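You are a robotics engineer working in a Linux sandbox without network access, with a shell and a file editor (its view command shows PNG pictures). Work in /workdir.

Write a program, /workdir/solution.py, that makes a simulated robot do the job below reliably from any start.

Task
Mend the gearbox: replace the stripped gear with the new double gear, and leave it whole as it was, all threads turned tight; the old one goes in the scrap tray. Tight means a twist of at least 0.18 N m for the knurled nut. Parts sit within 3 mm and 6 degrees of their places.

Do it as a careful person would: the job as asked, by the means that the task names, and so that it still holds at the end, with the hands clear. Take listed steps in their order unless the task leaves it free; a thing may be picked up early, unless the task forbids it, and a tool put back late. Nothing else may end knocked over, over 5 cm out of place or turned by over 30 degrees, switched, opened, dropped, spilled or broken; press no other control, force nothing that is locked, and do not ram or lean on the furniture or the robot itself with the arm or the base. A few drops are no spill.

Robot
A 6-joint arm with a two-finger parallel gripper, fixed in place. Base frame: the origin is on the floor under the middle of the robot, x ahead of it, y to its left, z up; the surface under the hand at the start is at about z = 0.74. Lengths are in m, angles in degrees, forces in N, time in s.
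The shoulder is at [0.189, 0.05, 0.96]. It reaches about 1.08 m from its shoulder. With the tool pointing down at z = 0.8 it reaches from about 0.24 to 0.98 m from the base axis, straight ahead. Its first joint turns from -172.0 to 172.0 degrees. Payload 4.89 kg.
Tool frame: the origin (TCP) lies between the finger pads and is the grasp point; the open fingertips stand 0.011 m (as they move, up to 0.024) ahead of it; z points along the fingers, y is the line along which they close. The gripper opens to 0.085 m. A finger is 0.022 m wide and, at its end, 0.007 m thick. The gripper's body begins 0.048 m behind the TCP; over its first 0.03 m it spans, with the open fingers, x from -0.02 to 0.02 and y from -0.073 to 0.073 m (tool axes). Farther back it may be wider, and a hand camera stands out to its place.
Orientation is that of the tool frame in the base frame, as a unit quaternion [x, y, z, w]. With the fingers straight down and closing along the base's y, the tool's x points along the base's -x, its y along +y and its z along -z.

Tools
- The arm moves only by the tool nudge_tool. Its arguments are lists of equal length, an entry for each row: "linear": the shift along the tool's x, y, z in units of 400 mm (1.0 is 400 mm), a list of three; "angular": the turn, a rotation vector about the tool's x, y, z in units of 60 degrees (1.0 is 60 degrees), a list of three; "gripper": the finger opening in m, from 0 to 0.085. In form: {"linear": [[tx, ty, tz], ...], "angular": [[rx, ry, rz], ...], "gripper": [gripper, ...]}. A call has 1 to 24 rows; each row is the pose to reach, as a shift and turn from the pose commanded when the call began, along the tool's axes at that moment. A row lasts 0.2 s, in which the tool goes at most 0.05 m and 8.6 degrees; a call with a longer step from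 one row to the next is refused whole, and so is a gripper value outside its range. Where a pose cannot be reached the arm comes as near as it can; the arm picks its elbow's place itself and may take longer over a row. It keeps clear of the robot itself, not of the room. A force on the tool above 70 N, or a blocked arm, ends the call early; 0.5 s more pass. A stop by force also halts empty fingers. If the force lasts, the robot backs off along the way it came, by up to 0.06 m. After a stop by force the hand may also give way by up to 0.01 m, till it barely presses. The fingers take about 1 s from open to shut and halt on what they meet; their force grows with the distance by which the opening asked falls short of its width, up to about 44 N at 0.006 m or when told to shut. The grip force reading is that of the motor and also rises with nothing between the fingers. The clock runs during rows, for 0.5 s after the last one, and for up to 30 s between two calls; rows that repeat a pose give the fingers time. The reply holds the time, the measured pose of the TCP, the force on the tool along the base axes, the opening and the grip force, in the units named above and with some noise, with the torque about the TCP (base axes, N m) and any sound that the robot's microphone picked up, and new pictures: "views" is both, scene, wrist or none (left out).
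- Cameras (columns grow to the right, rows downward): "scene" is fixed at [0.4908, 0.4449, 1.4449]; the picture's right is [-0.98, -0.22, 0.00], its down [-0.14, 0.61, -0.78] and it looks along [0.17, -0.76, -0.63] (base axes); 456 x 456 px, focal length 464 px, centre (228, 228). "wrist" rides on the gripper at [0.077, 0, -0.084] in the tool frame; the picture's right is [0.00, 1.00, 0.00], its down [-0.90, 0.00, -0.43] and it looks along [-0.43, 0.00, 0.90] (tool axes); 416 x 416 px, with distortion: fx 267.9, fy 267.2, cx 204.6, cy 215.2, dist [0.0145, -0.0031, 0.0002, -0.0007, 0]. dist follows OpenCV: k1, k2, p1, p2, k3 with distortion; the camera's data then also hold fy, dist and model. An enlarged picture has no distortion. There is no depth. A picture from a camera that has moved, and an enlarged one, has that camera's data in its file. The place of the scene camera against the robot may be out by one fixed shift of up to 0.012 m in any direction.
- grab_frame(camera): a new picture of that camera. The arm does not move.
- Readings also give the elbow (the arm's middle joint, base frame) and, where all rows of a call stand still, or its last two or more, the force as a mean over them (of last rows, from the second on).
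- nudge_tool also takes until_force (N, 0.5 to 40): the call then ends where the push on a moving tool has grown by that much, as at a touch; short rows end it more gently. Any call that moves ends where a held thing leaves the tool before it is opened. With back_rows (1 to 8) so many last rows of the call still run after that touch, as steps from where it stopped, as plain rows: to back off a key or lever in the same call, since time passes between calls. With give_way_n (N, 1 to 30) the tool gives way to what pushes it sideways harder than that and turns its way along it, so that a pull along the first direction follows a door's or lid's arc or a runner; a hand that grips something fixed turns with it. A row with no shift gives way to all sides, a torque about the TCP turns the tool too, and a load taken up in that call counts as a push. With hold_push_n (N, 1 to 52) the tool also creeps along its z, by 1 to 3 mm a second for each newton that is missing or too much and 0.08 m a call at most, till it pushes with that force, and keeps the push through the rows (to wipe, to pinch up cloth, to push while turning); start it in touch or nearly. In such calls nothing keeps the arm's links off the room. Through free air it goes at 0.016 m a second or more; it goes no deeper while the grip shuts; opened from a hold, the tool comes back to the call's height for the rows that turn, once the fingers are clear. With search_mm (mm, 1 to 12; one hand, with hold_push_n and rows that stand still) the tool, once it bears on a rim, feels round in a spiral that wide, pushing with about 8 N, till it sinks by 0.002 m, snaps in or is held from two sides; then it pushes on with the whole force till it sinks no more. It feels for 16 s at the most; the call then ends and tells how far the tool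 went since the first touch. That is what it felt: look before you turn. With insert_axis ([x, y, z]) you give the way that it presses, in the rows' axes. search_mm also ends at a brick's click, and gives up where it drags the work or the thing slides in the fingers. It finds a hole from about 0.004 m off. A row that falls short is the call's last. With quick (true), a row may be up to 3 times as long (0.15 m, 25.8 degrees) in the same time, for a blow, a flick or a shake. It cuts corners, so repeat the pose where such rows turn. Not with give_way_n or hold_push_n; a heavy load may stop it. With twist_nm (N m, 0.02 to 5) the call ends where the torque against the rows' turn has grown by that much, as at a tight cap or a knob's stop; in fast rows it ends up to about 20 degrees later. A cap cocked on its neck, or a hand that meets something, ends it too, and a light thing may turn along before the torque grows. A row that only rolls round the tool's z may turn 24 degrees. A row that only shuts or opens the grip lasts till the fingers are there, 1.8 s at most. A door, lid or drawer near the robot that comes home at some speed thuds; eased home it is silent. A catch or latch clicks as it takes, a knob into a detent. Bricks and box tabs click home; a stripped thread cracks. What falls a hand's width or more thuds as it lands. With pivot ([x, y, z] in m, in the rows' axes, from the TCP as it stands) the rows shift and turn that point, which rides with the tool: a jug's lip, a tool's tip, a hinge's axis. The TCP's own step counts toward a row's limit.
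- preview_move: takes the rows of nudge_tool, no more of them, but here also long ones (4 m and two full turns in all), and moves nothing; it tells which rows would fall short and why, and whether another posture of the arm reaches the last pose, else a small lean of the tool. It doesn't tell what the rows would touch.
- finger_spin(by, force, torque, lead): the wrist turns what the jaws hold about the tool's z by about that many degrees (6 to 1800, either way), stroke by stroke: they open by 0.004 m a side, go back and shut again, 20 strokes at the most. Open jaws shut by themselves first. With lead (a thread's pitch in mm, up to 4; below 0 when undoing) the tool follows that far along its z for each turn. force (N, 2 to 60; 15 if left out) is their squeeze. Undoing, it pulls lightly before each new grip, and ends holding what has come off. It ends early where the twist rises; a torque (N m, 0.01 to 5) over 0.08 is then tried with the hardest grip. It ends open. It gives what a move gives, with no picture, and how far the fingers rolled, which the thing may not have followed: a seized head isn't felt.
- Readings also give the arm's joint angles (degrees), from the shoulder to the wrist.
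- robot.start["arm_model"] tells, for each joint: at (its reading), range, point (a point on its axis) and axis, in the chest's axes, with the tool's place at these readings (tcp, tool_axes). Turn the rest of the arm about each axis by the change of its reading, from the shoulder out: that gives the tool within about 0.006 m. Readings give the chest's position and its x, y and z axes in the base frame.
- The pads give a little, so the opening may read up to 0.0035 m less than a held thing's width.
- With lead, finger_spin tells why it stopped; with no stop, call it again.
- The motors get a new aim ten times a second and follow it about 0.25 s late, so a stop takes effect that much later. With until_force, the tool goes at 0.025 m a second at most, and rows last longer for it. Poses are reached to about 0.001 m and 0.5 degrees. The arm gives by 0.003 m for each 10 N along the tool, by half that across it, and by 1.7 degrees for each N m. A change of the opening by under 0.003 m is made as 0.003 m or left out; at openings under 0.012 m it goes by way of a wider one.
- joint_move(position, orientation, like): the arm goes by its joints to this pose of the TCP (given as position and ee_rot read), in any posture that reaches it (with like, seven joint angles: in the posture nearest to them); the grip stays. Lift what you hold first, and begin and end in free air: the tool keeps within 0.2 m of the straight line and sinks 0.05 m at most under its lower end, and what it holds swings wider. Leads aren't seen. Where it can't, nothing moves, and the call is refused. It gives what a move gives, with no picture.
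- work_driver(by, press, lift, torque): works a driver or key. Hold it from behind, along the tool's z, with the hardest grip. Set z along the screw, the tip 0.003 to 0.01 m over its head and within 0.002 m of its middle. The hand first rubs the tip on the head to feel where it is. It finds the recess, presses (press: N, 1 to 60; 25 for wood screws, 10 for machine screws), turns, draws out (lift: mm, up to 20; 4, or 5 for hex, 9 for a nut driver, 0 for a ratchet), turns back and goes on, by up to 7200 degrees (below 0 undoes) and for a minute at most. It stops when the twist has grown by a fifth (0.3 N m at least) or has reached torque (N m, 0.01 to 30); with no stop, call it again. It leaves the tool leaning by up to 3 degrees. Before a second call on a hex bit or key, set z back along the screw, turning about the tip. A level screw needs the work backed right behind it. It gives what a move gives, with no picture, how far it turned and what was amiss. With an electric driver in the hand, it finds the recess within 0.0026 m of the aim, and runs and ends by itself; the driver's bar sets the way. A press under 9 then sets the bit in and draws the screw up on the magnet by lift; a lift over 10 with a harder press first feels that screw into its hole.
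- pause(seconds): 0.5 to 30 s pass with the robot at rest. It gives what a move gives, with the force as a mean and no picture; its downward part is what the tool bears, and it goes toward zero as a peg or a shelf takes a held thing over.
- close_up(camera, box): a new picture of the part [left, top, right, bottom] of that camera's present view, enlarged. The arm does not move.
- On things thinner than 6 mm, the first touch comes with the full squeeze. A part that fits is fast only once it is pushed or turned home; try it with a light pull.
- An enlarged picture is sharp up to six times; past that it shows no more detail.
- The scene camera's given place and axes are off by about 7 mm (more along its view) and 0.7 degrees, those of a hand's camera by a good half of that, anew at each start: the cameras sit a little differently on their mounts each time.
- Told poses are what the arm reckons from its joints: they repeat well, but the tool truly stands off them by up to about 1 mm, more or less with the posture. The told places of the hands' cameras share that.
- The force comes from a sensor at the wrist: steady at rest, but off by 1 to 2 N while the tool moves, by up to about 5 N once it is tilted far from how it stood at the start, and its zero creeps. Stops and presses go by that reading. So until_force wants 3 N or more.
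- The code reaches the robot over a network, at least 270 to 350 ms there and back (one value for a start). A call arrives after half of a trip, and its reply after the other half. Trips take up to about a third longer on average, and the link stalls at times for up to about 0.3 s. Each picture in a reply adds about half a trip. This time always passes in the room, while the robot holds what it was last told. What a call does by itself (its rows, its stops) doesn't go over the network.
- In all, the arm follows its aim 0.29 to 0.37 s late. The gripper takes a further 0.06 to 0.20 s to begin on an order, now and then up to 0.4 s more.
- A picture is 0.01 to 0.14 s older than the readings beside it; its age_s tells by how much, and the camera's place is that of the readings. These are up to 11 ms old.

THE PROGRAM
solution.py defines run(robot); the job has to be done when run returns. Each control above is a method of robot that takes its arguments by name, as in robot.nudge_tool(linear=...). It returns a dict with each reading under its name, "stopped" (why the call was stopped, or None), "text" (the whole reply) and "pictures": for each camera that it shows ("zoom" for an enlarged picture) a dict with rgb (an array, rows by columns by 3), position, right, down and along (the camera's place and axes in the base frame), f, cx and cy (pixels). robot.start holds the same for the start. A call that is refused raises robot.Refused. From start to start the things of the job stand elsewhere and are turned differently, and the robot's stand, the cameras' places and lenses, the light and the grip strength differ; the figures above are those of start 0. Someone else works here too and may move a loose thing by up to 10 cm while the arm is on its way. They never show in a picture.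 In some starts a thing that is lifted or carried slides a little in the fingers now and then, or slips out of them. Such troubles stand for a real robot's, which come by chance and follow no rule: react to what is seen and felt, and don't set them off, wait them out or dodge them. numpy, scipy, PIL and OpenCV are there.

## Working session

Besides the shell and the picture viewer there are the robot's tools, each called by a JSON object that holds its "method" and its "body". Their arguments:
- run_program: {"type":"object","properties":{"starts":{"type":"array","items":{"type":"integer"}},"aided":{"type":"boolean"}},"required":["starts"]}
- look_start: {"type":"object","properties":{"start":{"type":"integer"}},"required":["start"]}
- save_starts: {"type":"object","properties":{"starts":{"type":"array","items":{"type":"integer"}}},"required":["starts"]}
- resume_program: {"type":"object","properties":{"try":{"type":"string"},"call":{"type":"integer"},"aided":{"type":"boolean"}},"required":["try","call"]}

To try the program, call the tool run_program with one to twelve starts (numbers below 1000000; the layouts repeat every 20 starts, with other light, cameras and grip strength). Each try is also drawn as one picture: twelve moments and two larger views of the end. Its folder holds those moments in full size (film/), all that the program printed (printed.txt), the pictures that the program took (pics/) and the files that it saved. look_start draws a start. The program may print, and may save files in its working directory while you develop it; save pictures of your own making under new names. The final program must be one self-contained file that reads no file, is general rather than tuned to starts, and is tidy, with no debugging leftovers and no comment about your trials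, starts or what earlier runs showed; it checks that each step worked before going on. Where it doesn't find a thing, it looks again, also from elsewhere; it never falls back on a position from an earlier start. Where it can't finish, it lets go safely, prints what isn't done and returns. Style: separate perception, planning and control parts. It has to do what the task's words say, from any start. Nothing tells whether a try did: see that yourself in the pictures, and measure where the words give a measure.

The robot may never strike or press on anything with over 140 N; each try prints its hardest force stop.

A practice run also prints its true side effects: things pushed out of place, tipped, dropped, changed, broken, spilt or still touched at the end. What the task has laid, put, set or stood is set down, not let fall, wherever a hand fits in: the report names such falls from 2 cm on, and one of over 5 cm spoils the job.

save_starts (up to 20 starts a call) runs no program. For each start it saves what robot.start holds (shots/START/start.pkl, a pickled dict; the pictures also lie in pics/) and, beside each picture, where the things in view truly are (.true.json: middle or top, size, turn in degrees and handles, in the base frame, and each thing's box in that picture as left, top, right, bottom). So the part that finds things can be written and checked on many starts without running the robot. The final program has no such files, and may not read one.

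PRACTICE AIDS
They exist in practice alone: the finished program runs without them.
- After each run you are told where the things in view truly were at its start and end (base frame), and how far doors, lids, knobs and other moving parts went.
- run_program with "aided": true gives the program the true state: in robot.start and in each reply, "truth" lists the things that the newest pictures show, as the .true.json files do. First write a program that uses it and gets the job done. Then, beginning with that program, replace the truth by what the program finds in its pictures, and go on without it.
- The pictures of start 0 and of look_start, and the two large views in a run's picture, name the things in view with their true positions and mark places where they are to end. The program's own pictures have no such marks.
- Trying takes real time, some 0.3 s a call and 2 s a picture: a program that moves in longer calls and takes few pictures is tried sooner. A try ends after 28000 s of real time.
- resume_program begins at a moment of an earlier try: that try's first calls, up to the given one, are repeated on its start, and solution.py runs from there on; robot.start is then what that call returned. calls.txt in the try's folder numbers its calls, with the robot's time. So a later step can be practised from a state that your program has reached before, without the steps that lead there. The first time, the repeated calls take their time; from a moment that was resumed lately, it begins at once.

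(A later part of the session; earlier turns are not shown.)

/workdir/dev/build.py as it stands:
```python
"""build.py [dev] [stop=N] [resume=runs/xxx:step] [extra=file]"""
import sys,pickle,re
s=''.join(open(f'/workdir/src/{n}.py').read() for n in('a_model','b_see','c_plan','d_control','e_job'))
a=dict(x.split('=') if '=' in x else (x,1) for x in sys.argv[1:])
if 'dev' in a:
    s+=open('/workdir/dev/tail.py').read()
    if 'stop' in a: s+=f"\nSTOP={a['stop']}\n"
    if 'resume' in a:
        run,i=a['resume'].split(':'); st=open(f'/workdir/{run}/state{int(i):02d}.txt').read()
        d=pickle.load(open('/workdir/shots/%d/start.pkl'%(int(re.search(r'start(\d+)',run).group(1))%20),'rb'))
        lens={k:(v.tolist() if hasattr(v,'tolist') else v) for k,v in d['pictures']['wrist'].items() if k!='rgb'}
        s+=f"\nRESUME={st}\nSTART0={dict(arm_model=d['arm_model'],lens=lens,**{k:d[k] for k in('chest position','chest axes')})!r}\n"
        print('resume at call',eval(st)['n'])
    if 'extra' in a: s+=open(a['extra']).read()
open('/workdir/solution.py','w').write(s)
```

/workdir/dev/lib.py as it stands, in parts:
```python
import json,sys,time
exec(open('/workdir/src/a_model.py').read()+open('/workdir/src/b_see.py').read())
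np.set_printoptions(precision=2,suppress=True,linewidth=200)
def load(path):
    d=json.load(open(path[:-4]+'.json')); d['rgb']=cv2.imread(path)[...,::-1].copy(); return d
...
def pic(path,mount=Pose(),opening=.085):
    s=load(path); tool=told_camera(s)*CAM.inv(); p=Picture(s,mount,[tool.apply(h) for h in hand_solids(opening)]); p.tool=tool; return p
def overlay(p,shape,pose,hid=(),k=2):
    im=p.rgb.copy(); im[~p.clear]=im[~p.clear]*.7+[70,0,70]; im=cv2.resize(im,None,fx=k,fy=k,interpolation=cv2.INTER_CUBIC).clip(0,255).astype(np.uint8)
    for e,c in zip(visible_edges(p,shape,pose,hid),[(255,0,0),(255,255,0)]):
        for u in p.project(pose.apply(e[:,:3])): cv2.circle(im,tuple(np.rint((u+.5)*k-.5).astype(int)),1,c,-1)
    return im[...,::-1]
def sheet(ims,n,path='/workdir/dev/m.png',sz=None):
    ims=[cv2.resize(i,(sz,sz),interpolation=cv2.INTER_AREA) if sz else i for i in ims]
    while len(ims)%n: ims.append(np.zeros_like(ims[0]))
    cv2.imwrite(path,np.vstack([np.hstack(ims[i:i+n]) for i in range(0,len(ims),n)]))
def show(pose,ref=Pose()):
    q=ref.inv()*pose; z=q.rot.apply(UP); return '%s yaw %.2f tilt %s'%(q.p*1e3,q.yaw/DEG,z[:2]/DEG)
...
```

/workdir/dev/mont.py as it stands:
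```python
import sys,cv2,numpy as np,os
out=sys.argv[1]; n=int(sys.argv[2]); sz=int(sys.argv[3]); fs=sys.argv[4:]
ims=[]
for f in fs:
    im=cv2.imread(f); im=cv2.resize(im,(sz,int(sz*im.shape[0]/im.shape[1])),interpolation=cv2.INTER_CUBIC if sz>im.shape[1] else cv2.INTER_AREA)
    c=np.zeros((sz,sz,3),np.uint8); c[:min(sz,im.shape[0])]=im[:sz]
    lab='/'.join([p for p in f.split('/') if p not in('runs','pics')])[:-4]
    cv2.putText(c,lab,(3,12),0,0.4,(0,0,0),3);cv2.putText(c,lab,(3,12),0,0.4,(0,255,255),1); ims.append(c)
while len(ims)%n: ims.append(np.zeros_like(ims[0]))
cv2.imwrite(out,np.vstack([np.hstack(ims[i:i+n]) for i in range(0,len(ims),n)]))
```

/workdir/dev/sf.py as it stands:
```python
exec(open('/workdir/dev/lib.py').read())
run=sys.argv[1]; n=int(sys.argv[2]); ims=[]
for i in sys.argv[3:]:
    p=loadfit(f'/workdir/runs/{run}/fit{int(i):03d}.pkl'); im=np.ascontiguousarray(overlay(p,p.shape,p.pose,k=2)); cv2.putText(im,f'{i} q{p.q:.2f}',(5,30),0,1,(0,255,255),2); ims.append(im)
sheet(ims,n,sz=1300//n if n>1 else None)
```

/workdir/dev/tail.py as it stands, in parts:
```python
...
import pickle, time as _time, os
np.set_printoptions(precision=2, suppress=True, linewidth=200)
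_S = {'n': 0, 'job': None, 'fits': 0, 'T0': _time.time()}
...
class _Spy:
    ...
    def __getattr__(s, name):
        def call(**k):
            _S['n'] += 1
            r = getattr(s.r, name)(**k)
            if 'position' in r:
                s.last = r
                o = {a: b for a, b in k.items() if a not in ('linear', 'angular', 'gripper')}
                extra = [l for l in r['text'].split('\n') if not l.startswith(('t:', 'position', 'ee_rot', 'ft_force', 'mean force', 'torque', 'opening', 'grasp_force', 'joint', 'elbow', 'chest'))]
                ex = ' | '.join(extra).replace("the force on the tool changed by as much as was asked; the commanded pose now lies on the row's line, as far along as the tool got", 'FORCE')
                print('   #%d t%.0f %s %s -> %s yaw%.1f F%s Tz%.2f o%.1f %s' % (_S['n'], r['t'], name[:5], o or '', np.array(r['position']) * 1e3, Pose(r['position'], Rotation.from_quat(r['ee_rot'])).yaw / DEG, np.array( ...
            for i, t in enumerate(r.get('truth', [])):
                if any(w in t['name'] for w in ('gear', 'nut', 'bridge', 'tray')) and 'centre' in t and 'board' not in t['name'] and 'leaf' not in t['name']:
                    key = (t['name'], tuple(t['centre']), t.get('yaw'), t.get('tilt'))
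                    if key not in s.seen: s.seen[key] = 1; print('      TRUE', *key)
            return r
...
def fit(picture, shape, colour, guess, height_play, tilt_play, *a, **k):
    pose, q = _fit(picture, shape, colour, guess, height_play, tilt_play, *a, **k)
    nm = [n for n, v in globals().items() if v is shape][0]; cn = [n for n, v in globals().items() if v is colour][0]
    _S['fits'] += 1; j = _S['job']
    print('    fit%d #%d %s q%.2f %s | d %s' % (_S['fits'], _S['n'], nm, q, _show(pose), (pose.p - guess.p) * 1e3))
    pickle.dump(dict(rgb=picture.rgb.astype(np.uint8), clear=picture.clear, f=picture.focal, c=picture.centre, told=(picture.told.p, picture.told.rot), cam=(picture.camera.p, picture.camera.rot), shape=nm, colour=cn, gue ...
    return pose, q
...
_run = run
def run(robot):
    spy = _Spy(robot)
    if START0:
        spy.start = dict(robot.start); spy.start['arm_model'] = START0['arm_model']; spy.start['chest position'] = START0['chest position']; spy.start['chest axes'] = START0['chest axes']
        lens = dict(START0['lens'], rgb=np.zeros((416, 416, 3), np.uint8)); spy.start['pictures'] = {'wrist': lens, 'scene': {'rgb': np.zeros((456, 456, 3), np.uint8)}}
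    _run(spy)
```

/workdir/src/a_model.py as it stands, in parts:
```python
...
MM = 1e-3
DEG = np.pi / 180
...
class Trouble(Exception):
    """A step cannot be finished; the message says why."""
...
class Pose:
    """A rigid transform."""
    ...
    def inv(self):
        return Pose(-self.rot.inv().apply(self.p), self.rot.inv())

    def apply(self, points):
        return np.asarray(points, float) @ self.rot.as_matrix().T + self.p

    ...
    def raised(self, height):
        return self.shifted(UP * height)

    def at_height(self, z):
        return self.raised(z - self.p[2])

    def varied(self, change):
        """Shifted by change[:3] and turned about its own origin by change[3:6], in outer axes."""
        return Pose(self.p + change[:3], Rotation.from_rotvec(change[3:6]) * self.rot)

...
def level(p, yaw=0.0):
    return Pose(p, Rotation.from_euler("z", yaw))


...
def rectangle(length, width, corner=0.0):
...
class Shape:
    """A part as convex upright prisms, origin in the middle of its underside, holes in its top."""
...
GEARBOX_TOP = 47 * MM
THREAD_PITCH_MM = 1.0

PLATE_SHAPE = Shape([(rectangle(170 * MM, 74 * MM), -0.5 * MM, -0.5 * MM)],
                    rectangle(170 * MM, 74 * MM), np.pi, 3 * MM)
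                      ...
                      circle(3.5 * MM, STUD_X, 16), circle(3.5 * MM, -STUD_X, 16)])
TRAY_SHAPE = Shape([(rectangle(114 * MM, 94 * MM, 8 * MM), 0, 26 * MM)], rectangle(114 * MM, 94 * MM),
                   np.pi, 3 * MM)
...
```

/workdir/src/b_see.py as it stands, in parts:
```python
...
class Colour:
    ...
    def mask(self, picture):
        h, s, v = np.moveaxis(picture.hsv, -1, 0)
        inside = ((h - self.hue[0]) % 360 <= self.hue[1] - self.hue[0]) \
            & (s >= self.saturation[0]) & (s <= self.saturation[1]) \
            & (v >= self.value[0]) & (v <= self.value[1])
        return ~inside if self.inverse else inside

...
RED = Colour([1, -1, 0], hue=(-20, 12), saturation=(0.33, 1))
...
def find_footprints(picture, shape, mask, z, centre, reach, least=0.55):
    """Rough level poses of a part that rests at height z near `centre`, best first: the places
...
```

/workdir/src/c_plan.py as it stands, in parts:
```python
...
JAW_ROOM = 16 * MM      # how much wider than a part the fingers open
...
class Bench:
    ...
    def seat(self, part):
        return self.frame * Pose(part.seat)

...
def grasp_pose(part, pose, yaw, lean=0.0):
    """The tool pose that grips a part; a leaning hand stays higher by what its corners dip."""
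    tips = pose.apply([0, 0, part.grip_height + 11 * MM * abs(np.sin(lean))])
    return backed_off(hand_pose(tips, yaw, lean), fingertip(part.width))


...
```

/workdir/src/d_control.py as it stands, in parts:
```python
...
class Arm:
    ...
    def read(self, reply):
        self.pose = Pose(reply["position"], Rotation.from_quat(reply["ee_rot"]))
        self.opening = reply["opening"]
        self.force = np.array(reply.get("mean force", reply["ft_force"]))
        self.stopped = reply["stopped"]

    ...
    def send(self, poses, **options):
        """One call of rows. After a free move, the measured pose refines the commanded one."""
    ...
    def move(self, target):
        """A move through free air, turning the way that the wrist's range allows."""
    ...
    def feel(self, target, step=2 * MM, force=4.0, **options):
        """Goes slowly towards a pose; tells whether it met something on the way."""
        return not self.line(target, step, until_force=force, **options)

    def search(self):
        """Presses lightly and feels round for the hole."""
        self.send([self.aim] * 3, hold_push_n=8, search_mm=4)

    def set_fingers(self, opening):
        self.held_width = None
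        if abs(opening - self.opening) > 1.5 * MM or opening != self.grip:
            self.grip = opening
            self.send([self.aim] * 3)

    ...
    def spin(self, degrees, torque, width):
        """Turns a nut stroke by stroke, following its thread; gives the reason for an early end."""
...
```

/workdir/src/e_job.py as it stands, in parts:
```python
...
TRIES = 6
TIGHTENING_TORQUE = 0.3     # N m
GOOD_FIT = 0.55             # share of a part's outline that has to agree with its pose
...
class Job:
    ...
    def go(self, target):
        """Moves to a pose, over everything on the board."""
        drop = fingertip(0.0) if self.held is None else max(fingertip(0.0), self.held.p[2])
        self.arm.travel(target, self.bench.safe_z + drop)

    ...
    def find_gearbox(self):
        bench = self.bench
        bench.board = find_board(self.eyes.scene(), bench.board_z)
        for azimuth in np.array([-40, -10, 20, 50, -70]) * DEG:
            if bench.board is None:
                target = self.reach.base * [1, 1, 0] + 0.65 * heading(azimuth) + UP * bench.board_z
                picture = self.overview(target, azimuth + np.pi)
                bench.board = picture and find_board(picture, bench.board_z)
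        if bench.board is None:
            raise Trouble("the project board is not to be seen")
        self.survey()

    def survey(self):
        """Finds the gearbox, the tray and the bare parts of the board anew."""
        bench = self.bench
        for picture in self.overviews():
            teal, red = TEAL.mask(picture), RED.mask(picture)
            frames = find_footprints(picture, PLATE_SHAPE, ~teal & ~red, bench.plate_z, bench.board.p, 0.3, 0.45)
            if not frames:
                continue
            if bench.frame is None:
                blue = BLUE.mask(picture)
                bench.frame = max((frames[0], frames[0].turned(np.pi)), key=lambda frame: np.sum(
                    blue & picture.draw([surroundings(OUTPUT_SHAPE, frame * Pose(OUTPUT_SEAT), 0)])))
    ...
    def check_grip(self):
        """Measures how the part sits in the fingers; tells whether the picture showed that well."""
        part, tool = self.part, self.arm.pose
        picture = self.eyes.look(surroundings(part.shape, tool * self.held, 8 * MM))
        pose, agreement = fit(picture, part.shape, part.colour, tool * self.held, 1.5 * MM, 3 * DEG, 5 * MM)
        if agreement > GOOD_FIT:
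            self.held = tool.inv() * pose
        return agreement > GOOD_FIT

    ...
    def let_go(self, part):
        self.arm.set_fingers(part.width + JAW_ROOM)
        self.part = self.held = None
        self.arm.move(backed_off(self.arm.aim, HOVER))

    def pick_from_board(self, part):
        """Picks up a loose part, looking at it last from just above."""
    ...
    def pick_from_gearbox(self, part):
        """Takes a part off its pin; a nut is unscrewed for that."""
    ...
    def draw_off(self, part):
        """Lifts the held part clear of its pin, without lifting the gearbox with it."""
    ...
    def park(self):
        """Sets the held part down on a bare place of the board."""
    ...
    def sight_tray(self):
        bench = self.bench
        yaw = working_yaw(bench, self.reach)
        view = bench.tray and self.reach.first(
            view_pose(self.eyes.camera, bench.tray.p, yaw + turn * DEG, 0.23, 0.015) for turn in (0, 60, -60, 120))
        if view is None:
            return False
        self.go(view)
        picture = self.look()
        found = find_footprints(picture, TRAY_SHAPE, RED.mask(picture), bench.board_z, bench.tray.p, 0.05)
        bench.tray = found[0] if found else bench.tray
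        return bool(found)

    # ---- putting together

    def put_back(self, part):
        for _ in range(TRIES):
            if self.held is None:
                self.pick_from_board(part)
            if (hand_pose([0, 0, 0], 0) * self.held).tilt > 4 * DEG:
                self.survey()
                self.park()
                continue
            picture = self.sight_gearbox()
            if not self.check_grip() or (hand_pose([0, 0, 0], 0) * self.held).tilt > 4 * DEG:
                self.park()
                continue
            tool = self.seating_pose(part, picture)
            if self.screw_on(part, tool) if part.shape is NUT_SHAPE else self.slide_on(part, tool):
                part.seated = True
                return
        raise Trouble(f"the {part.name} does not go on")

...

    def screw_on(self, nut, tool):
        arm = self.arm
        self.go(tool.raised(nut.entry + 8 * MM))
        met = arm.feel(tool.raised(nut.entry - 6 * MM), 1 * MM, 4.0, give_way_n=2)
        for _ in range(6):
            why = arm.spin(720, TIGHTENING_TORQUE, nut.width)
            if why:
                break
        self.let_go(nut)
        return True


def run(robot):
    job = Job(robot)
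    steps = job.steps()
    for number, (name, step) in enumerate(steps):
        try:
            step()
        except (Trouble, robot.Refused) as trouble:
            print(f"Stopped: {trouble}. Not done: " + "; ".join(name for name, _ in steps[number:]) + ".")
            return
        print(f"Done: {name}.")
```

```bash
cd /workdir
python3 - <<'EOF'
s=open('src/e_job.py').read()
a=s.index('    def screw_on(self, nut, tool):'); b=s.index('def run(robot):')
s=s[:a]+'''    def screw_on(self, nut, tool):
        """Starts the held nut on its stud and turns it tight; tells whether its thread caught."""
        arm = self.arm
        self.go(tool.raised(nut.entry + 6 * MM))
        for attempt in range(4):
            met = arm.feel(arm.aim.at_height(tool.p[2] + nut.entry - 7 * MM), 1 * MM, 4.0, give_way_n=2)
            gap = arm.pose.p[2] - tool.p[2]
            if not met or gap > nut.entry + 4 * MM:
                break
            if gap > nut.entry or attempt % 2:
                arm.search()
            axis = (arm.pose * self.held).p
            arm.twirl(axis, -100 * DEG)
            if arm.feel(arm.aim.raised(4 * MM), 1 * MM, 3.5):
                self.tighten(nut, axis)
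                return True
            arm.twirl(axis, 100 * DEG, push=False)
        self.draw_off(nut)
        return False

    def tighten(self, nut, axis):
        arm = self.arm
        arm.set_fingers(nut.width + JAW_ROOM)
        self.part = self.held = None
        start = level([*axis[:2], self.bench.seat(nut).p[2] + NUT_TRAVEL])
        arm.move(grasp_pose(nut, start, arm.aim.yaw))
        for _ in range(6):
            if "torque asked for" in arm.spin(720, TIGHTENING_TORQUE, nut.width):
                self.let_go(nut)
                return
        raise Trouble("the nut does not get tight")


'''+s[b:]
s=s.replace('''        self.survey()
        self.pick_from_gearbox(part)
        self.park()
''','''        self.survey()
        try:
            self.pick_from_gearbox(part)
            self.park()
        except Dropped:
            self.lost()
            self.survey()

    def lost(self):
        print("lost", self.part.name)
        self.part.pose = None
        self.part = self.held = None
''')
s=s.replace('''        self.survey()
        self.pick_from_gearbox(old)
        for _ in range(TRIES):
''','''        self.survey()
        for _ in range(TRIES):
            try:
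                self.pick_from_gearbox(old) if old.seated else self.pick_from_board(old)
                return self.scrap_once()
            except Dropped:
                self.lost()

    def scrap_once(self):
        bench, old = self.bench, self.bench.old
        for _ in range(TRIES):
''')
s=s.replace('''    def put_back(self, part):
        for _ in range(TRIES):
            if self.held is None:''','''    def put_back(self, part):
        for _ in range(TRIES):
            try:
                return self.put_back_once(part)
            except Dropped:
                self.lost()
        raise Trouble("dropped too often")

    def put_back_once(self, part):
        for _ in range(TRIES):
            if self.held is None:''')
s=s.replace('''        pose, agreement = fit(picture, part.shape, part.colour, tool * self.held, 1.5 * MM, 3 * DEG, 5 * MM)
''','''        pose, agreement = fit(picture, part.shape, part.colour, tool * self.held, 3 * MM, 3 * DEG, 5 * MM)
        if abs(pose.p[2] - (tool * self.held).p[2]) < 1.7 * MM:
            guess = pose.at_height((tool * self.held).p[2])
            pose, agreement = fit(picture, part.shape, part.colour, guess, 0.05 * MM, 3 * DEG, 2 * MM)
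''')
open('src/e_job.py','w').write(s)
s=open('src/a_model.py').read()
s=s.replace("THREAD_PITCH_MM = 1.0\n","THREAD_PITCH_MM = 1.0\nNUT_TRAVEL = 6 * MM             # from where a nut's thread catches to its seat\n")
open('src/a_model.py','w').write(s)
s=open('src/d_control.py').read()
s=s.replace('''    def set_fingers(self''','''    def twirl(self, axis, angle, push=True):
        """Turns the hand about an upright axis, pressing down lightly if asked."""
        count = int(np.ceil(abs(angle) / (8 * DEG)))
        poses = [level(axis, angle * (row + 1) / count) * Pose(-axis) * self.aim for row in range(count)]
        self.send(poses, **({"hold_push_n": 3, "give_way_n": 3} if push else {}))

    def set_fingers(self''')
open('src/d_control.py','w').write(s)
s=open('dev/tail.py').read()
s=s.replace("np.set_printoptions(","""import builtins as _b
_LOG = open('log.txt', 'w')
def print(*a):
    _b.print(*a, file=_LOG, flush=True)
    if str(a[0]).startswith(('Stopped', 'lost', 'Not', 'The ')): _b.print(*a)
np.set_printoptions(""",1)
s=s.replace("""                    if key not in s.seen: s.seen[key] = 1; print('      TRUE', *key)""","""                    c = np.array(t['centre']); tp = np.array(s.last.get('position', [0, 0, 0]))
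                    if key not in s.seen:
                        s.seen[key] = 1; j = _S['job']
                        rel = ('rel %s' % (Pose(tp, Rotation.from_quat(s.last['ee_rot'])).inv().apply(c) * 1e3).round(0)) if np.linalg.norm(c - tp) < 0.06 else ''
                        print('      TRUE', *key, rel)""")
s=s.replace("    _run(spy)","""    try: _run(spy)
    except Exception:
        import traceback; print(traceback.format_exc()); raise
    _b.print('real', round(_time.time() - _S['T0']), _time.strftime('%H:%M:%S'))""")
open('dev/tail.py','w').write(s)
EOF
python3 dev/build.py dev resume=runs/010_start0:10
```

```text
resume at call 161
```

{"method": "resume_program", "body": {"try": "010_start0", "call": 161, "aided": true}}

```text
start 0: the program ran to its end; ended at 1176 s after 48 calls; force stops 0; side effects: none; picture: runs/013_start0/film.png
truly, at the start (base frame, m): double gear middle [0.574, -0.567, 0.76], turned 171.0 degrees; output gear middle [0.585, -0.383, 0.811], turned -90.0 degrees; bearing bridge middle [0.585, -0.35, 0.814], turned -90.0 degrees; knurled nut middle [0.585, -0.277, 0.825], turned -90.0 degrees; knurled nut middle [0.585, -0.423, 0.825], turned -90.0 degrees; stripped gear middle [0.585, -0.346, 0.798], turned -90.0 degrees; scrap tray top [0.61, -0.145, 0.754], turned -90.0 degrees; gearbox frame middle [0.585, -0.35, 0.788], turned -90.0 degrees; motor pinion middle [0.585, -0.31, 0.791], turned to 0.0 degrees (shut 0.0, open 360.0); gearbox project board middle [0.595, -0.35, 0.749], turned -90.0 degrees
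truly, at the end (base frame, m): double gear middle [0.584, -0.345, 0.798], turned 90.0 degrees; output gear middle [0.584, -0.382, 0.811], turned -89.0 degrees; bearing bridge middle [0.584, -0.349, 0.814], turned -90.0 degrees; knurled nut middle [0.584, -0.276, 0.825], turned 153.0 degrees; knurled nut middle [0.584, -0.422, 0.825], turned -180.0 degrees; stripped gear middle [0.605, -0.131, 0.764], turned -90.0 degrees; scrap tray top [0.61, -0.145, 0.754], turned -90.0 degrees; gearbox frame middle [0.584, -0.349, 0.788], turned -90.0 degrees; gearbox project board middle [0.595, -0.35, 0.749], turned -90.0 degrees; scrap tray middle [0.61, -0.145, 0.763], turned -90.0 degrees; hand towel middle [0.877, -0.442, 0.757], its own corners [[0.939, -0.419, 0.743], [0.97, -0.564, 0.744], [0.906, -0.447, 0.774], [0.834, -0.296, 0.743]], 39% lying open; blue cloth middle [0.846, -0.663, 0.761], its own corners [[0.879, -0.639, 0.775], [0.854, -0.704, 0.741], [0.899, -0.623, 0.778], [0.862, -0.579, 0.741]], 24% lying open
truly, parts that move: motor pinion turns from 0 (shut) to 360 (open) degrees: 0 at the start, 0 to 0 on the way, -0 at the end
real 543 02:30:26
```

```bash
cd /workdir; sed -n '/check_grip/,$p' runs/013_start0/log.txt | grep -v -E "TRUE (double|output|bearing|gearbox)" | cut -c1-250
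```

```text
  > check_grip
    fit3 #174 NUT_SHAPE q0.94 [ 509.19 -352.58  849.68] yaw -89.66 tilt [-0.58  0.16] | d [0.55 1.78 1.35]
    fit4 #174 NUT_SHAPE q0.96 [ 509.19 -353.62  848.34] yaw -89.66 tilt [-0.6   0.16] | d [-0.   -1.03  0.01]
    held True [  0.52  -0.55 -27.16] yaw -179.66 tilt [0.08 0.52]
  > screw_on knurled nut 
   #175 t786 nudge  -> [ 584.5 -275.   867.2] yaw90.0 F[ 0.  -0.3 -1. ] Tz-0.03 o25.9 
      TRUE knurled nut (0.585, -0.275, 0.847) 179.0 1 rel [ 0.  0. 20.]
   #176 t787 nudge  -> [ 584.4 -275.1  859.3] yaw89.6 F[ 0.3 -0.4  0. ] Tz-0.03 o25.9 
      TRUE knurled nut (0.584, -0.276, 0.839) 178.0 0 rel [-1. -0. 20.]
   #177 t790 nudge {'until_force': 4.0, 'give_way_n': 2} -> [ 584.6 -275.3  851. ] yaw89.6 F[ 0.3 -0.4 -0.4] Tz-0.02 o25.9 stopped in row 10: FORCE
      TRUE knurled nut (0.585, -0.276, 0.831) 180.0 0 rel [-1.  1. 20.]
   #178 t793 nudge {'hold_push_n': 3, 'give_way_n': 3} -> [ 585.  -276.1  851. ] yaw-10.6 F[ 0.3 -4.4  1.5] Tz-0.01 o25.9 
      TRUE knurled nut (0.585, -0.276, 0.831) 80.0 0 rel [ 0.  0. 20.]
   #179 t795 nudge {'until_force': 3.5} -> [ 585.  -276.1  851. ] yaw-10.7 F[ 0.8 -4.2 -0.7] Tz-0.01 o25.9 stopped in row 4: FORCE
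  > tighten knurled nut 
   #180 t797 nudge  -> [ 584.7 -274.7  850.6] yaw-10.7 F[ 0.24 -1.43 -0.78] Tz-0.03 o41.6 
   #181 t798 nudge  -> [ 584.7 -274.6  850.7] yaw-10.7 F[ 0.  -0.5 -0.7] Tz-0.03 o41.6 
   #182 t852 finge {'by': 720, 'force': 30, 'torque': 0.3, 'lead': 1.0} -> [ 584.5 -276.   849.9] yaw-10.8 F[-0.05 -1.02 -0.52] Tz-0.04 o38.7 fingers rolled: 720.0 | strokes: 5
      TRUE knurled nut (0.585, -0.276, 0.829) 80.0 0 rel [ 1.  0. 21.]
   #183 t905 finge {'by': 720, 'force': 30, 'torque': 0.3, 'lead': 1.0} -> [ 585.3 -276.   848.4] yaw-11.1 F[ 1.06 -0.25 -0.25] Tz-0.03 o38.7 fingers rolled: 720.0 | strokes: 5
      TRUE knurled nut (0.585, -0.276, 0.827) 80.0 0 rel [-0.  0. 21.]
   #184 t966 finge {'by': 720, 'force': 30, 'torque': 0.3, 'lead': 1.0} -> [ 584.6 -275.8  847.3] yaw111.1 F[ 1.19 -0.37 -0.93] Tz-0.05 o38.7 fingers rolled: 647.0 | strokes: 6 | stopped: the twist at the wrist rose to the torque asked for
      TRUE knurled nut (0.585, -0.276, 0.825) 153.0 0 rel [-0.  1. 22.]
   #185 t967 nudge  -> [ 584.6 -275.8  847.3] yaw111.1 F[ 1.16 -0.45 -0.92] Tz-0.05 o41.6 
   #186 t969 nudge  -> [ 585.1 -275.1  907.4] yaw111.1 F[ 1.1 -0.6 -0.8] Tz-0.06 o41.6 
Done: tighten the first nut.
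== step 11 tighten the second nut after call 186 real 294
  > put_back knurled nut
  > put_back_once knurled nut
  > pick_from_board knurled nut
   #187 t971 nudge  -> [ 477.3 -350.4  863.8] yaw149.7 F[ 1.  -0.5 -0.9] Tz-0.05 o41.6 
   #188 t972 nudge  -> [ 477.2 -350.1  836.1] yaw149.7 F[ 0.9 -0.7  0.1] Tz-0.03 o41.6 
  > sight knurled nut
    fit5 #189 NUT_SHAPE q0.97 [ 477.16 -348.16  750.26] yaw -0.00 tilt [ 0.01 -0.  ] | d [-1.96  0.92  0.03]
   #190 t974 nudge  -> [ 477.1 -348.1  821.5] yaw149.7 F[ 0.8 -0.2 -0.2] Tz-0.03 o41.6 
   #191 t978 nudge {'until_force': 5.0} -> [ 476.9 -348.1  776.6] yaw149.7 F[ 1.8 -0.1  0.1] Tz-0.05 o41.6 
   #192 t980 nudge  -> [ 477.  -348.2  776.8] yaw149.7 F[ 0.56 -0.29 -0.18] Tz-0.03 o25.6 
      TRUE knurled nut (0.478, -0.349, 0.757) -90.0 1 rel [-1. -0. 20.]
   #193 t982 nudge  -> [ 476.9 -347.8  801.6] yaw149.7 F[ 1.   0.  -0.8] Tz-0.05 o25.6 
      TRUE knurled nut (0.477, -0.349, 0.782) -90.0 1 rel [-1. -1. 20.]
  > sight_gearbox
   #194 t984 nudge  -> [ 477.3 -347.7  866.5] yaw149.7 F[ 0.7 -0.6 -0.6] Tz-0.06 o25.6 
      TRUE knurled nut (0.477, -0.349, 0.847) -90.0 1 rel [-0. -1. 20.]
   #195 t987 nudge  -> [ 507.7 -354.2  875.6] yaw89.8 F[ 0.7 -0.5 -0.1] Tz-0.04 o25.6 
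      TRUE knurled nut (0.508, -0.355, 0.856) -150.0 0 rel [-1.  0. 20.]
      TRUE knurled nut (0.507, -0.355, 0.856) -150.0 0 rel [-1. -1. 20.]
    fit6 #196 PLATE_SHAPE q1.00 [ 584.44 -347.56  785.23] yaw -89.99 tilt [-0. -0.] | d [ 0.04  0.49 -0.  ]
  > check_grip
    fit7 #197 NUT_SHAPE q1.00 [ 508.   -353.19  850.46] yaw -59.89 tilt [0.53 0.19] | d [0.38 1.05 1.44]
    fit8 #197 NUT_SHAPE q1.00 [ 507.96 -354.29  849.04] yaw -59.89 tilt [0.62 0.18] | d [-0.04 -1.1   0.01]
    held True [ -0.09  -0.33 -26.56] yaw -149.73 tilt [ 0.18 -0.46]
  > screw_on knurled nut 
   #198 t991 nudge  -> [ 584.3 -420.1  866.9] yaw89.8 F[ 0.4  0.4 -1. ] Tz-0.04 o25.6 
      TRUE knurled nut (0.584, -0.421, 0.847) -150.0 0 rel [-1. -0. 20.]
   #199 t992 nudge  -> [ 584.5 -420.6  859.1] yaw89.8 F[ 1.  -0.5 -0.3] Tz-0.03 o25.6 
      TRUE knurled nut (0.585, -0.421, 0.84) -150.0 0 rel [-0.  0. 19.]
   #200 t995 nudge {'until_force': 4.0, 'give_way_n': 2} -> [ 584.1 -421.1  850.3] yaw89.8 F[ 0.7 -0.7  0.5] Tz-0.04 o25.6 stopped in row 11: FORCE
      TRUE knurled nut (0.584, -0.276, 0.825) 153.0 0 
      TRUE knurled nut (0.584, -0.422, 0.831) -150.0 0 rel [-1. -0. 19.]
   #201 t999 nudge {'hold_push_n': 3, 'give_way_n': 3} -> [ 585.1 -422.2  850. ] yaw-10.3 F[ 1.9 -3.1  1.1] Tz-0.02 o25.6 
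      TRUE knurled nut (0.584, -0.422, 0.831) 110.0 0 rel [-1. -0. 19.]
   #202 t1000 nudge {'until_force': 3.5} -> [ 585.  -422.2  850. ] yaw-10.3 F[ 2.5 -4.2 -1.4] Tz-0.05 o25.6 stopped in row 5: FORCE
  > tighten knurled nut 
   #203 t1003 nudge  -> [ 585.  -422.2  850. ] yaw-10.3 F[ 1.33 -0.07 -0.47] Tz-0.04 o42.4 
   #204 t1004 nudge  -> [ 584.3 -419.1  851. ] yaw-10.3 F[ 1.1 -0.7 -1.3] Tz-0.04 o42.4 
   #205 t1057 finge {'by': 720, 'force': 30, 'torque': 0.3, 'lead': 1.0} -> [ 584.4 -421.9  850.8] yaw-10.7 F[ 0.38 -0.71 -0.51] Tz-0.05 o38.4 fingers rolled: 720.0 | strokes: 5
      TRUE knurled nut (0.584, -0.422, 0.829) 110.0 0 rel [-0.  0. 22.]
   #206 t1111 finge {'by': 720, 'force': 30, 'torque': 0.3, 'lead': 1.0} -> [ 584.7 -421.9  850. ] yaw-10.4 F[ 1.11 -0.25 -0.3 ] Tz-0.05 o38.4 fingers rolled: 720.0 | strokes: 5
      TRUE knurled nut (0.584, -0.422, 0.827) 110.0 0 rel [-0.  0. 23.]
   #207 t1173 finge {'by': 720, 'force': 30, 'torque': 0.3, 'lead': 1.0} -> [ 584.5 -422.   849.5] yaw121.8 F[ 0.79 -0.47 -0.22] Tz-0.04 o38.4 fingers rolled: 645.0 | strokes: 6 | stopped: the twist at the wrist rose to the torque asked for
      TRUE knurled nut (0.584, -0.422, 0.825) -180.0 0 rel [ 0. -0. 25.]
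   #208 t1174 nudge  -> [ 584.5 -422.   849.5] yaw121.8 F[ 0.78 -0.48 -0.2 ] Tz-0.04 o42.4 
   #209 t1176 nudge  -> [ 584.6 -421.8  910.1] yaw121.8 F[ 0.5 -0.9 -0.7] Tz-0.05 o42.4 
Done: tighten the second nut.
```

```bash
cd /workdir && ls runs/010_start0/pics | tr '\n' ' ' | cut -c1-1500; sed -n 95,103p runs/010_start0/calls.txt | cut -c1-200
```

```text
000_scene.json 000_scene.png 000_wrist.json 000_wrist.png 001_zoom.json 001_zoom.png 003_zoom.json 003_zoom.png 006_zoom.json 006_zoom.png 008_zoom.json 008_zoom.png 011_zoom.json 011_zoom.png 013_zoom.json 013_zoom.png 016_zoom.json 016_zoom.png 024_zoom.json 024_zoom.png 027_zoom.json 027_zoom.png 051_zoom.json 051_zoom.png 054_zoom.json 054_zoom.png 076_zoom.json 076_zoom.png 079_zoom.json 079_zoom.png 094_zoom.json 094_zoom.png 096_zoom.json 096_zoom.png 111_zoom.json 111_zoom.png 113_zoom.json 113_zoom.png 122_zoom.json 122_zoom.png 131_zoom.json 131_zoom.png 134_zoom.json 134_zoom.png 142_zoom.json 142_zoom.png 143_zoom.json 143_zoom.png 153_zoom.json 153_zoom.png 161_zoom.json 161_zoom.png 162_zoom.json 162_zoom.png 171_zoom.json 171_zoom.png 179_zoom.json 179_zoom.png 180_zoom.json 180_zoom.png 189_zoom.json 189_zoom.png 196_zoom.json 196_zoom.png 197_zoom.json 197_zoom.png 206_zoom.json 206_zoom.png 213_zoom.json 213_zoom.png 214_zoom.json 214_zoom.png 223_zoom.json 223_zoom.png 230_zoom.json 230_zoom.png 231_zoom.json 231_zoom.png 239_zoom.json 239_zoom.png 247_zoom.json 247_zoom.png 248_zoom.json 248_zoom.png 256_zoom.json 256_zoom.png 263_zoom.json 263_zoom.png 264_zoom.json 264_zoom.png 273_zoom.json 273_zoom.png 280_zoom.json 280_zoom.png 281_zoom.json 281_zoom.png 
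95 620.3 s nudge_tool
96 622.5 s nudge_tool
97 626.2 s nudge_tool
98 627.6 s nudge_tool
99 630.5 s nudge_tool
100 630.9 s close_up
101 633.3 s nudge_tool
102 635.1 s nudge_tool
103 637.2 s nudge_tool
```

```bash
cd /workdir && python3 dev/mont.py dev/m.png 2 650 runs/010_start0/pics/122_zoom.png runs/010_start0/pics/131_zoom.png; python3 -c "
import cv2;print(cv2.imread('runs/010_start0/pics/122_zoom.png').shape)"
```

```text
(416, 416, 3)
```

View /workdir/dev/m.png

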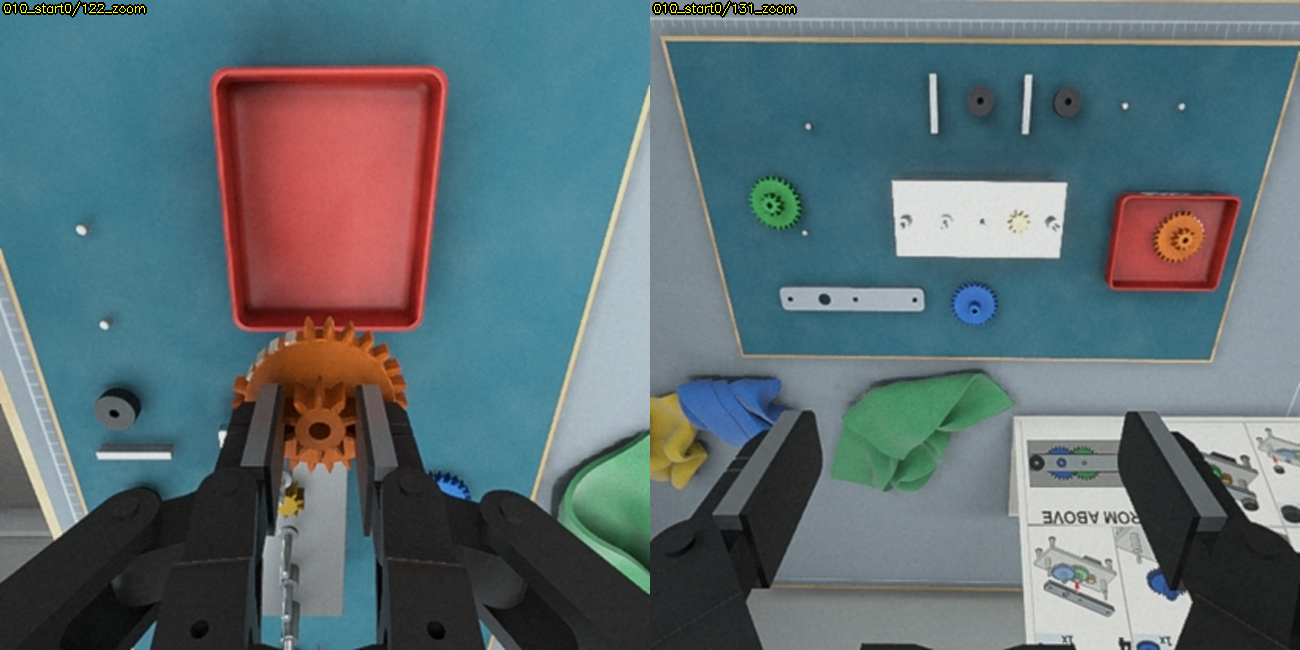

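```bash
cd /workdir && python3 - <<'EOF'
import json,glob
for s in range(20):
    out={}
    for f in glob.glob(f'shots/{s}/pics/*.true.json')+glob.glob(f'shots/{s}/*.true.json'):
        d=json.load(open(f)); d=d if isinstance(d,list) else d.get('things',d)
        for t in d:
            if 'tray' in t['name'] and 'size' in t: out[t['name']]=t['size'], t.get('yaw')
    print(s,out)
print(d)
EOF
```

```text
0 {'scrap tray': ([0.114, 0.094], -90.0)}
1 {'scrap tray': ([0.114, 0.094], -90.0)}
2 {'scrap tray': ([0.12, 0.1, 0.026], -90.0)}
3 {'scrap tray': ([0.12, 0.1, 0.026], -90.0)}
4 {'scrap tray': ([0.114, 0.094], -90.0)}
5 {'scrap tray': ([0.114, 0.094], 95.0)}
6 {'scrap tray': ([0.114, 0.094], -90.0)}
7 {'scrap tray': ([0.12, 0.1, 0.026], -90.0)}
8 {'scrap tray': ([0.114, 0.094], 84.0)}
9 {'scrap tray': ([0.12, 0.1, 0.026], -90.0)}
10 {'scrap tray': ([0.114, 0.094], -90.0)}
11 {'scrap tray': ([0.114, 0.094], -90.0)}
12 {'scrap tray': ([0.12, 0.1, 0.026], -90.0)}
13 {'scrap tray': ([0.114, 0.094], -90.0)}
14 {'scrap tray': ([0.114, 0.094], -90.0)}
15 {'scrap tray': ([0.12, 0.1, 0.026], -11.0)}
16 {'scrap tray': ([0.12, 0.1, 0.026], -90.0)}
17 {'scrap tray': ([0.12, 0.1, 0.026], -90.0)}
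18 {'scrap tray': ([0.114, 0.094], -90.0)}
19 {'scrap tray': ([0.12, 0.1, 0.026], -90.0)}
[{'name': 'double gear', 'centre': [0.554, -0.694, 0.76], 'size': [0.055, 0.056, 0.02], 'yaw': 123.0, 'tilt': 0, 'foot_top_z': [0.75, 0.77], 'box': [333, 310, 362, 333]}, {'name': 'output gear', 'centre': [0.435, -0.583, 0.811], 'size': [0.055, 0.056, 0.026], 'yaw': -90.0, 'tilt': 0, 'foot_top_z': [0.798, 0.824], 'box': [249, 288, 276, 310]}, {'name': 'bearing bridge', 'centre': [0.435, -0.55, 0.814], 'size': [0.168, 0.028, 0.008], 'yaw': -90.0, 'tilt': 0, 'foot_top_z': [0.81, 0.818], 'box': [221, 263, 286, 312]}, {'name': 'knurled nut', 'centre': [0.435, -0.477, 0.825], 'size': [0.026, 0.026, 0.014], 'yaw': -90.0, 'tilt': 0, 'foot_top_z': [0.818, 0.832], 'box': [222, 255, 236, 267]}, {'name': 'knurled nut', 'centre': [0.435, -0.623, 0.825], 'size': [0.026, 0.026, 0.014], 'yaw': -90.0, 'tilt': 0, 'foot_top_z': [0.818, 0.832], 'box': [271, 293, 286, 307]}, {'name': 'stripped gear', 'centre': [0.435, -0.546, 0.798], 'size': [0.055, 0.056, 0.02], 'yaw': -90.0, 'tilt': 0, 'foot_top_z': [0.788, 0.808], 'box': [238, 285, 251, 303]}, {'name': 'scrap tray', 'top': [0.46, -0.345, 0.754], 'size': [0.114, 0.094], 'yaw': -90.0}, {'name': 'motor pinion', 'centre': [0.435, -0.51, 0.791], 'moves': 'turns', 'axis': [0.0, 0.0, 1.0], 'pivot': [0.435, -0.51, 0.785], 'now': 0.0, 'shut_open': [0.0, 360.0], 'box': [234, 280, 241, 288]}, {'name': 'gearbox frame', 'centre': [0.435, -0.55, 0.788], 'size': [0.172, 0.076, 0.076], 'yaw': -90.0, 'tilt': 0, 'foot_top_z': [0.75, 0.826], 'box': [210, 273, 296, 341]}, {'name': 'gearbox project board', 'centre': [0.445, -0.55, 0.749], 'size': [0.6, 0.34, 0.019], 'yaw': -90.0, 'tilt': 0, 'foot_top_z': [0.74, 0.759], 'box': [106, 213, 433, 456]}, {'name': 'scrap tray',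 'centre': [0.46, -0.345, 0.763], 'size': [0.12, 0.1, 0.026], 'yaw': -90.0, 'tilt': 0, 'foot_top_z': [0.75, 0.776], 'box': [168, 226, 234, 276]}]
```

```bash
cd /workdir && python3 - <<'EOF'
s=open('src/a_model.py').read()
s=s.replace('''TRAY_SHAPE = Shape([(rectangle(114 * MM, 94 * MM, 8 * MM), 0, 26 * MM)], rectangle(114 * MM, 94 * MM),''','''TRAY_SHAPE = Shape([(rectangle(120 * MM, 100 * MM, 8 * MM), 0, 26 * MM)], rectangle(122 * MM, 102 * MM),''')
open('src/a_model.py','w').write(s)
EOF
cat > dev/t4.py <<'EOF'
exec(open('/workdir/dev/lib.py').read())
mount=Pose().varied(np.r_[np.array([1.23,.09,.18])*MM,np.array([.08,-.43,-.29])*DEG])
ims=[]
for f,o in (('122',.0227),('131',.085),('003',.085)):
    p=pic(f'/workdir/runs/010_start0/pics/{f}_zoom.png',mount,o)
    m=RED.mask(p)
    fs=find_footprints(p,TRAY_SHAPE,m,.75,np.array([.61,-.145,.75]),.05)
    print([show(x) for x in fs])
    pose,q=fit(p,TRAY_SHAPE,RED,fs[0],.2*MM,.1*DEG,12*MM); print(show(pose),q)
    ims.append(overlay(p,TRAY_SHAPE,pose,k=1)); ims.append(cv2.cvtColor(m.astype(np.uint8)*255,cv2.COLOR_GRAY2BGR))
sheet(ims,2)
EOF
python3 dev/t4.py
```

```text
['[ 610. -145.  750.] yaw 88.00 tilt [0. 0.]']
[ 609.68 -143.33  750.08] yaw 90.14 tilt [0.03 0.02] 0.9420289855072463
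['[ 612. -141.  750.] yaw 92.00 tilt [0. 0.]']
[ 610.74 -142.8   749.76] yaw 90.02 tilt [0.01 0.17] 0.9513888888888888
['[ 612. -141.  750.] yaw 92.00 tilt [0. 0.]']
[ 610.87 -142.88  749.78] yaw 90.00 tilt [-0.01  0.14] 0.958041958041958
```

View /workdir/dev/m.png

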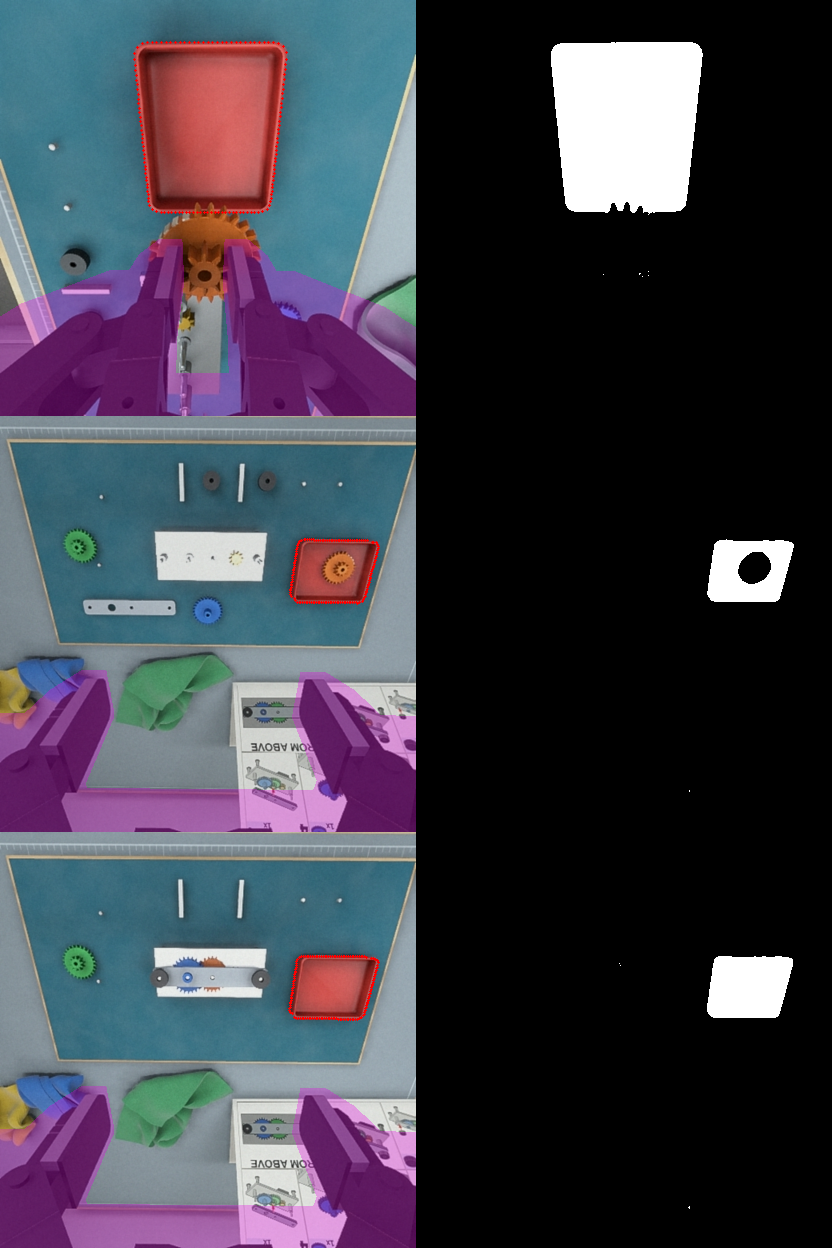

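```bash
cd /workdir && python3 - <<'EOF'
s=open('src/e_job.py').read()
s=s.replace('''        bench.tray = found[0] if found else bench.tray
        return bool(found)
''','''        if not found:
            return False
        pose, agreement = fit(picture, TRAY_SHAPE, RED, found[0], 0.2 * MM, 0.1 * DEG, 12 * MM)
        bench.tray = level([*pose.p[:2], bench.board_z], pose.yaw)
        return agreement > GOOD_FIT
''')
s=s.replace('''        start = level([*axis[:2], self.bench.seat(nut).p[2] + NUT_TRAVEL])
        arm.move(grasp_pose(nut, start, arm.aim.yaw))
        for _ in range(6):
            if "torque''','''        seat = self.bench.seat(nut)
        for turns in range(0, 12, 2):
            height = max(NUT_TRAVEL - turns * THREAD_PITCH_MM * MM, 0)
            arm.move(grasp_pose(nut, level([*axis[:2], seat.p[2] + height]), arm.aim.yaw))
            if "torque''').replace('''                self.let_go(nut)
                return
        raise Trouble("the nut does not get tight")''','''                self.let_go(nut)
                return
            axis = arm.pose.p
        raise Trouble("the nut does not get tight")''')
open('src/e_job.py','w').write(s)
EOF
python3 dev/build.py dev
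```

```text
(no output)
```

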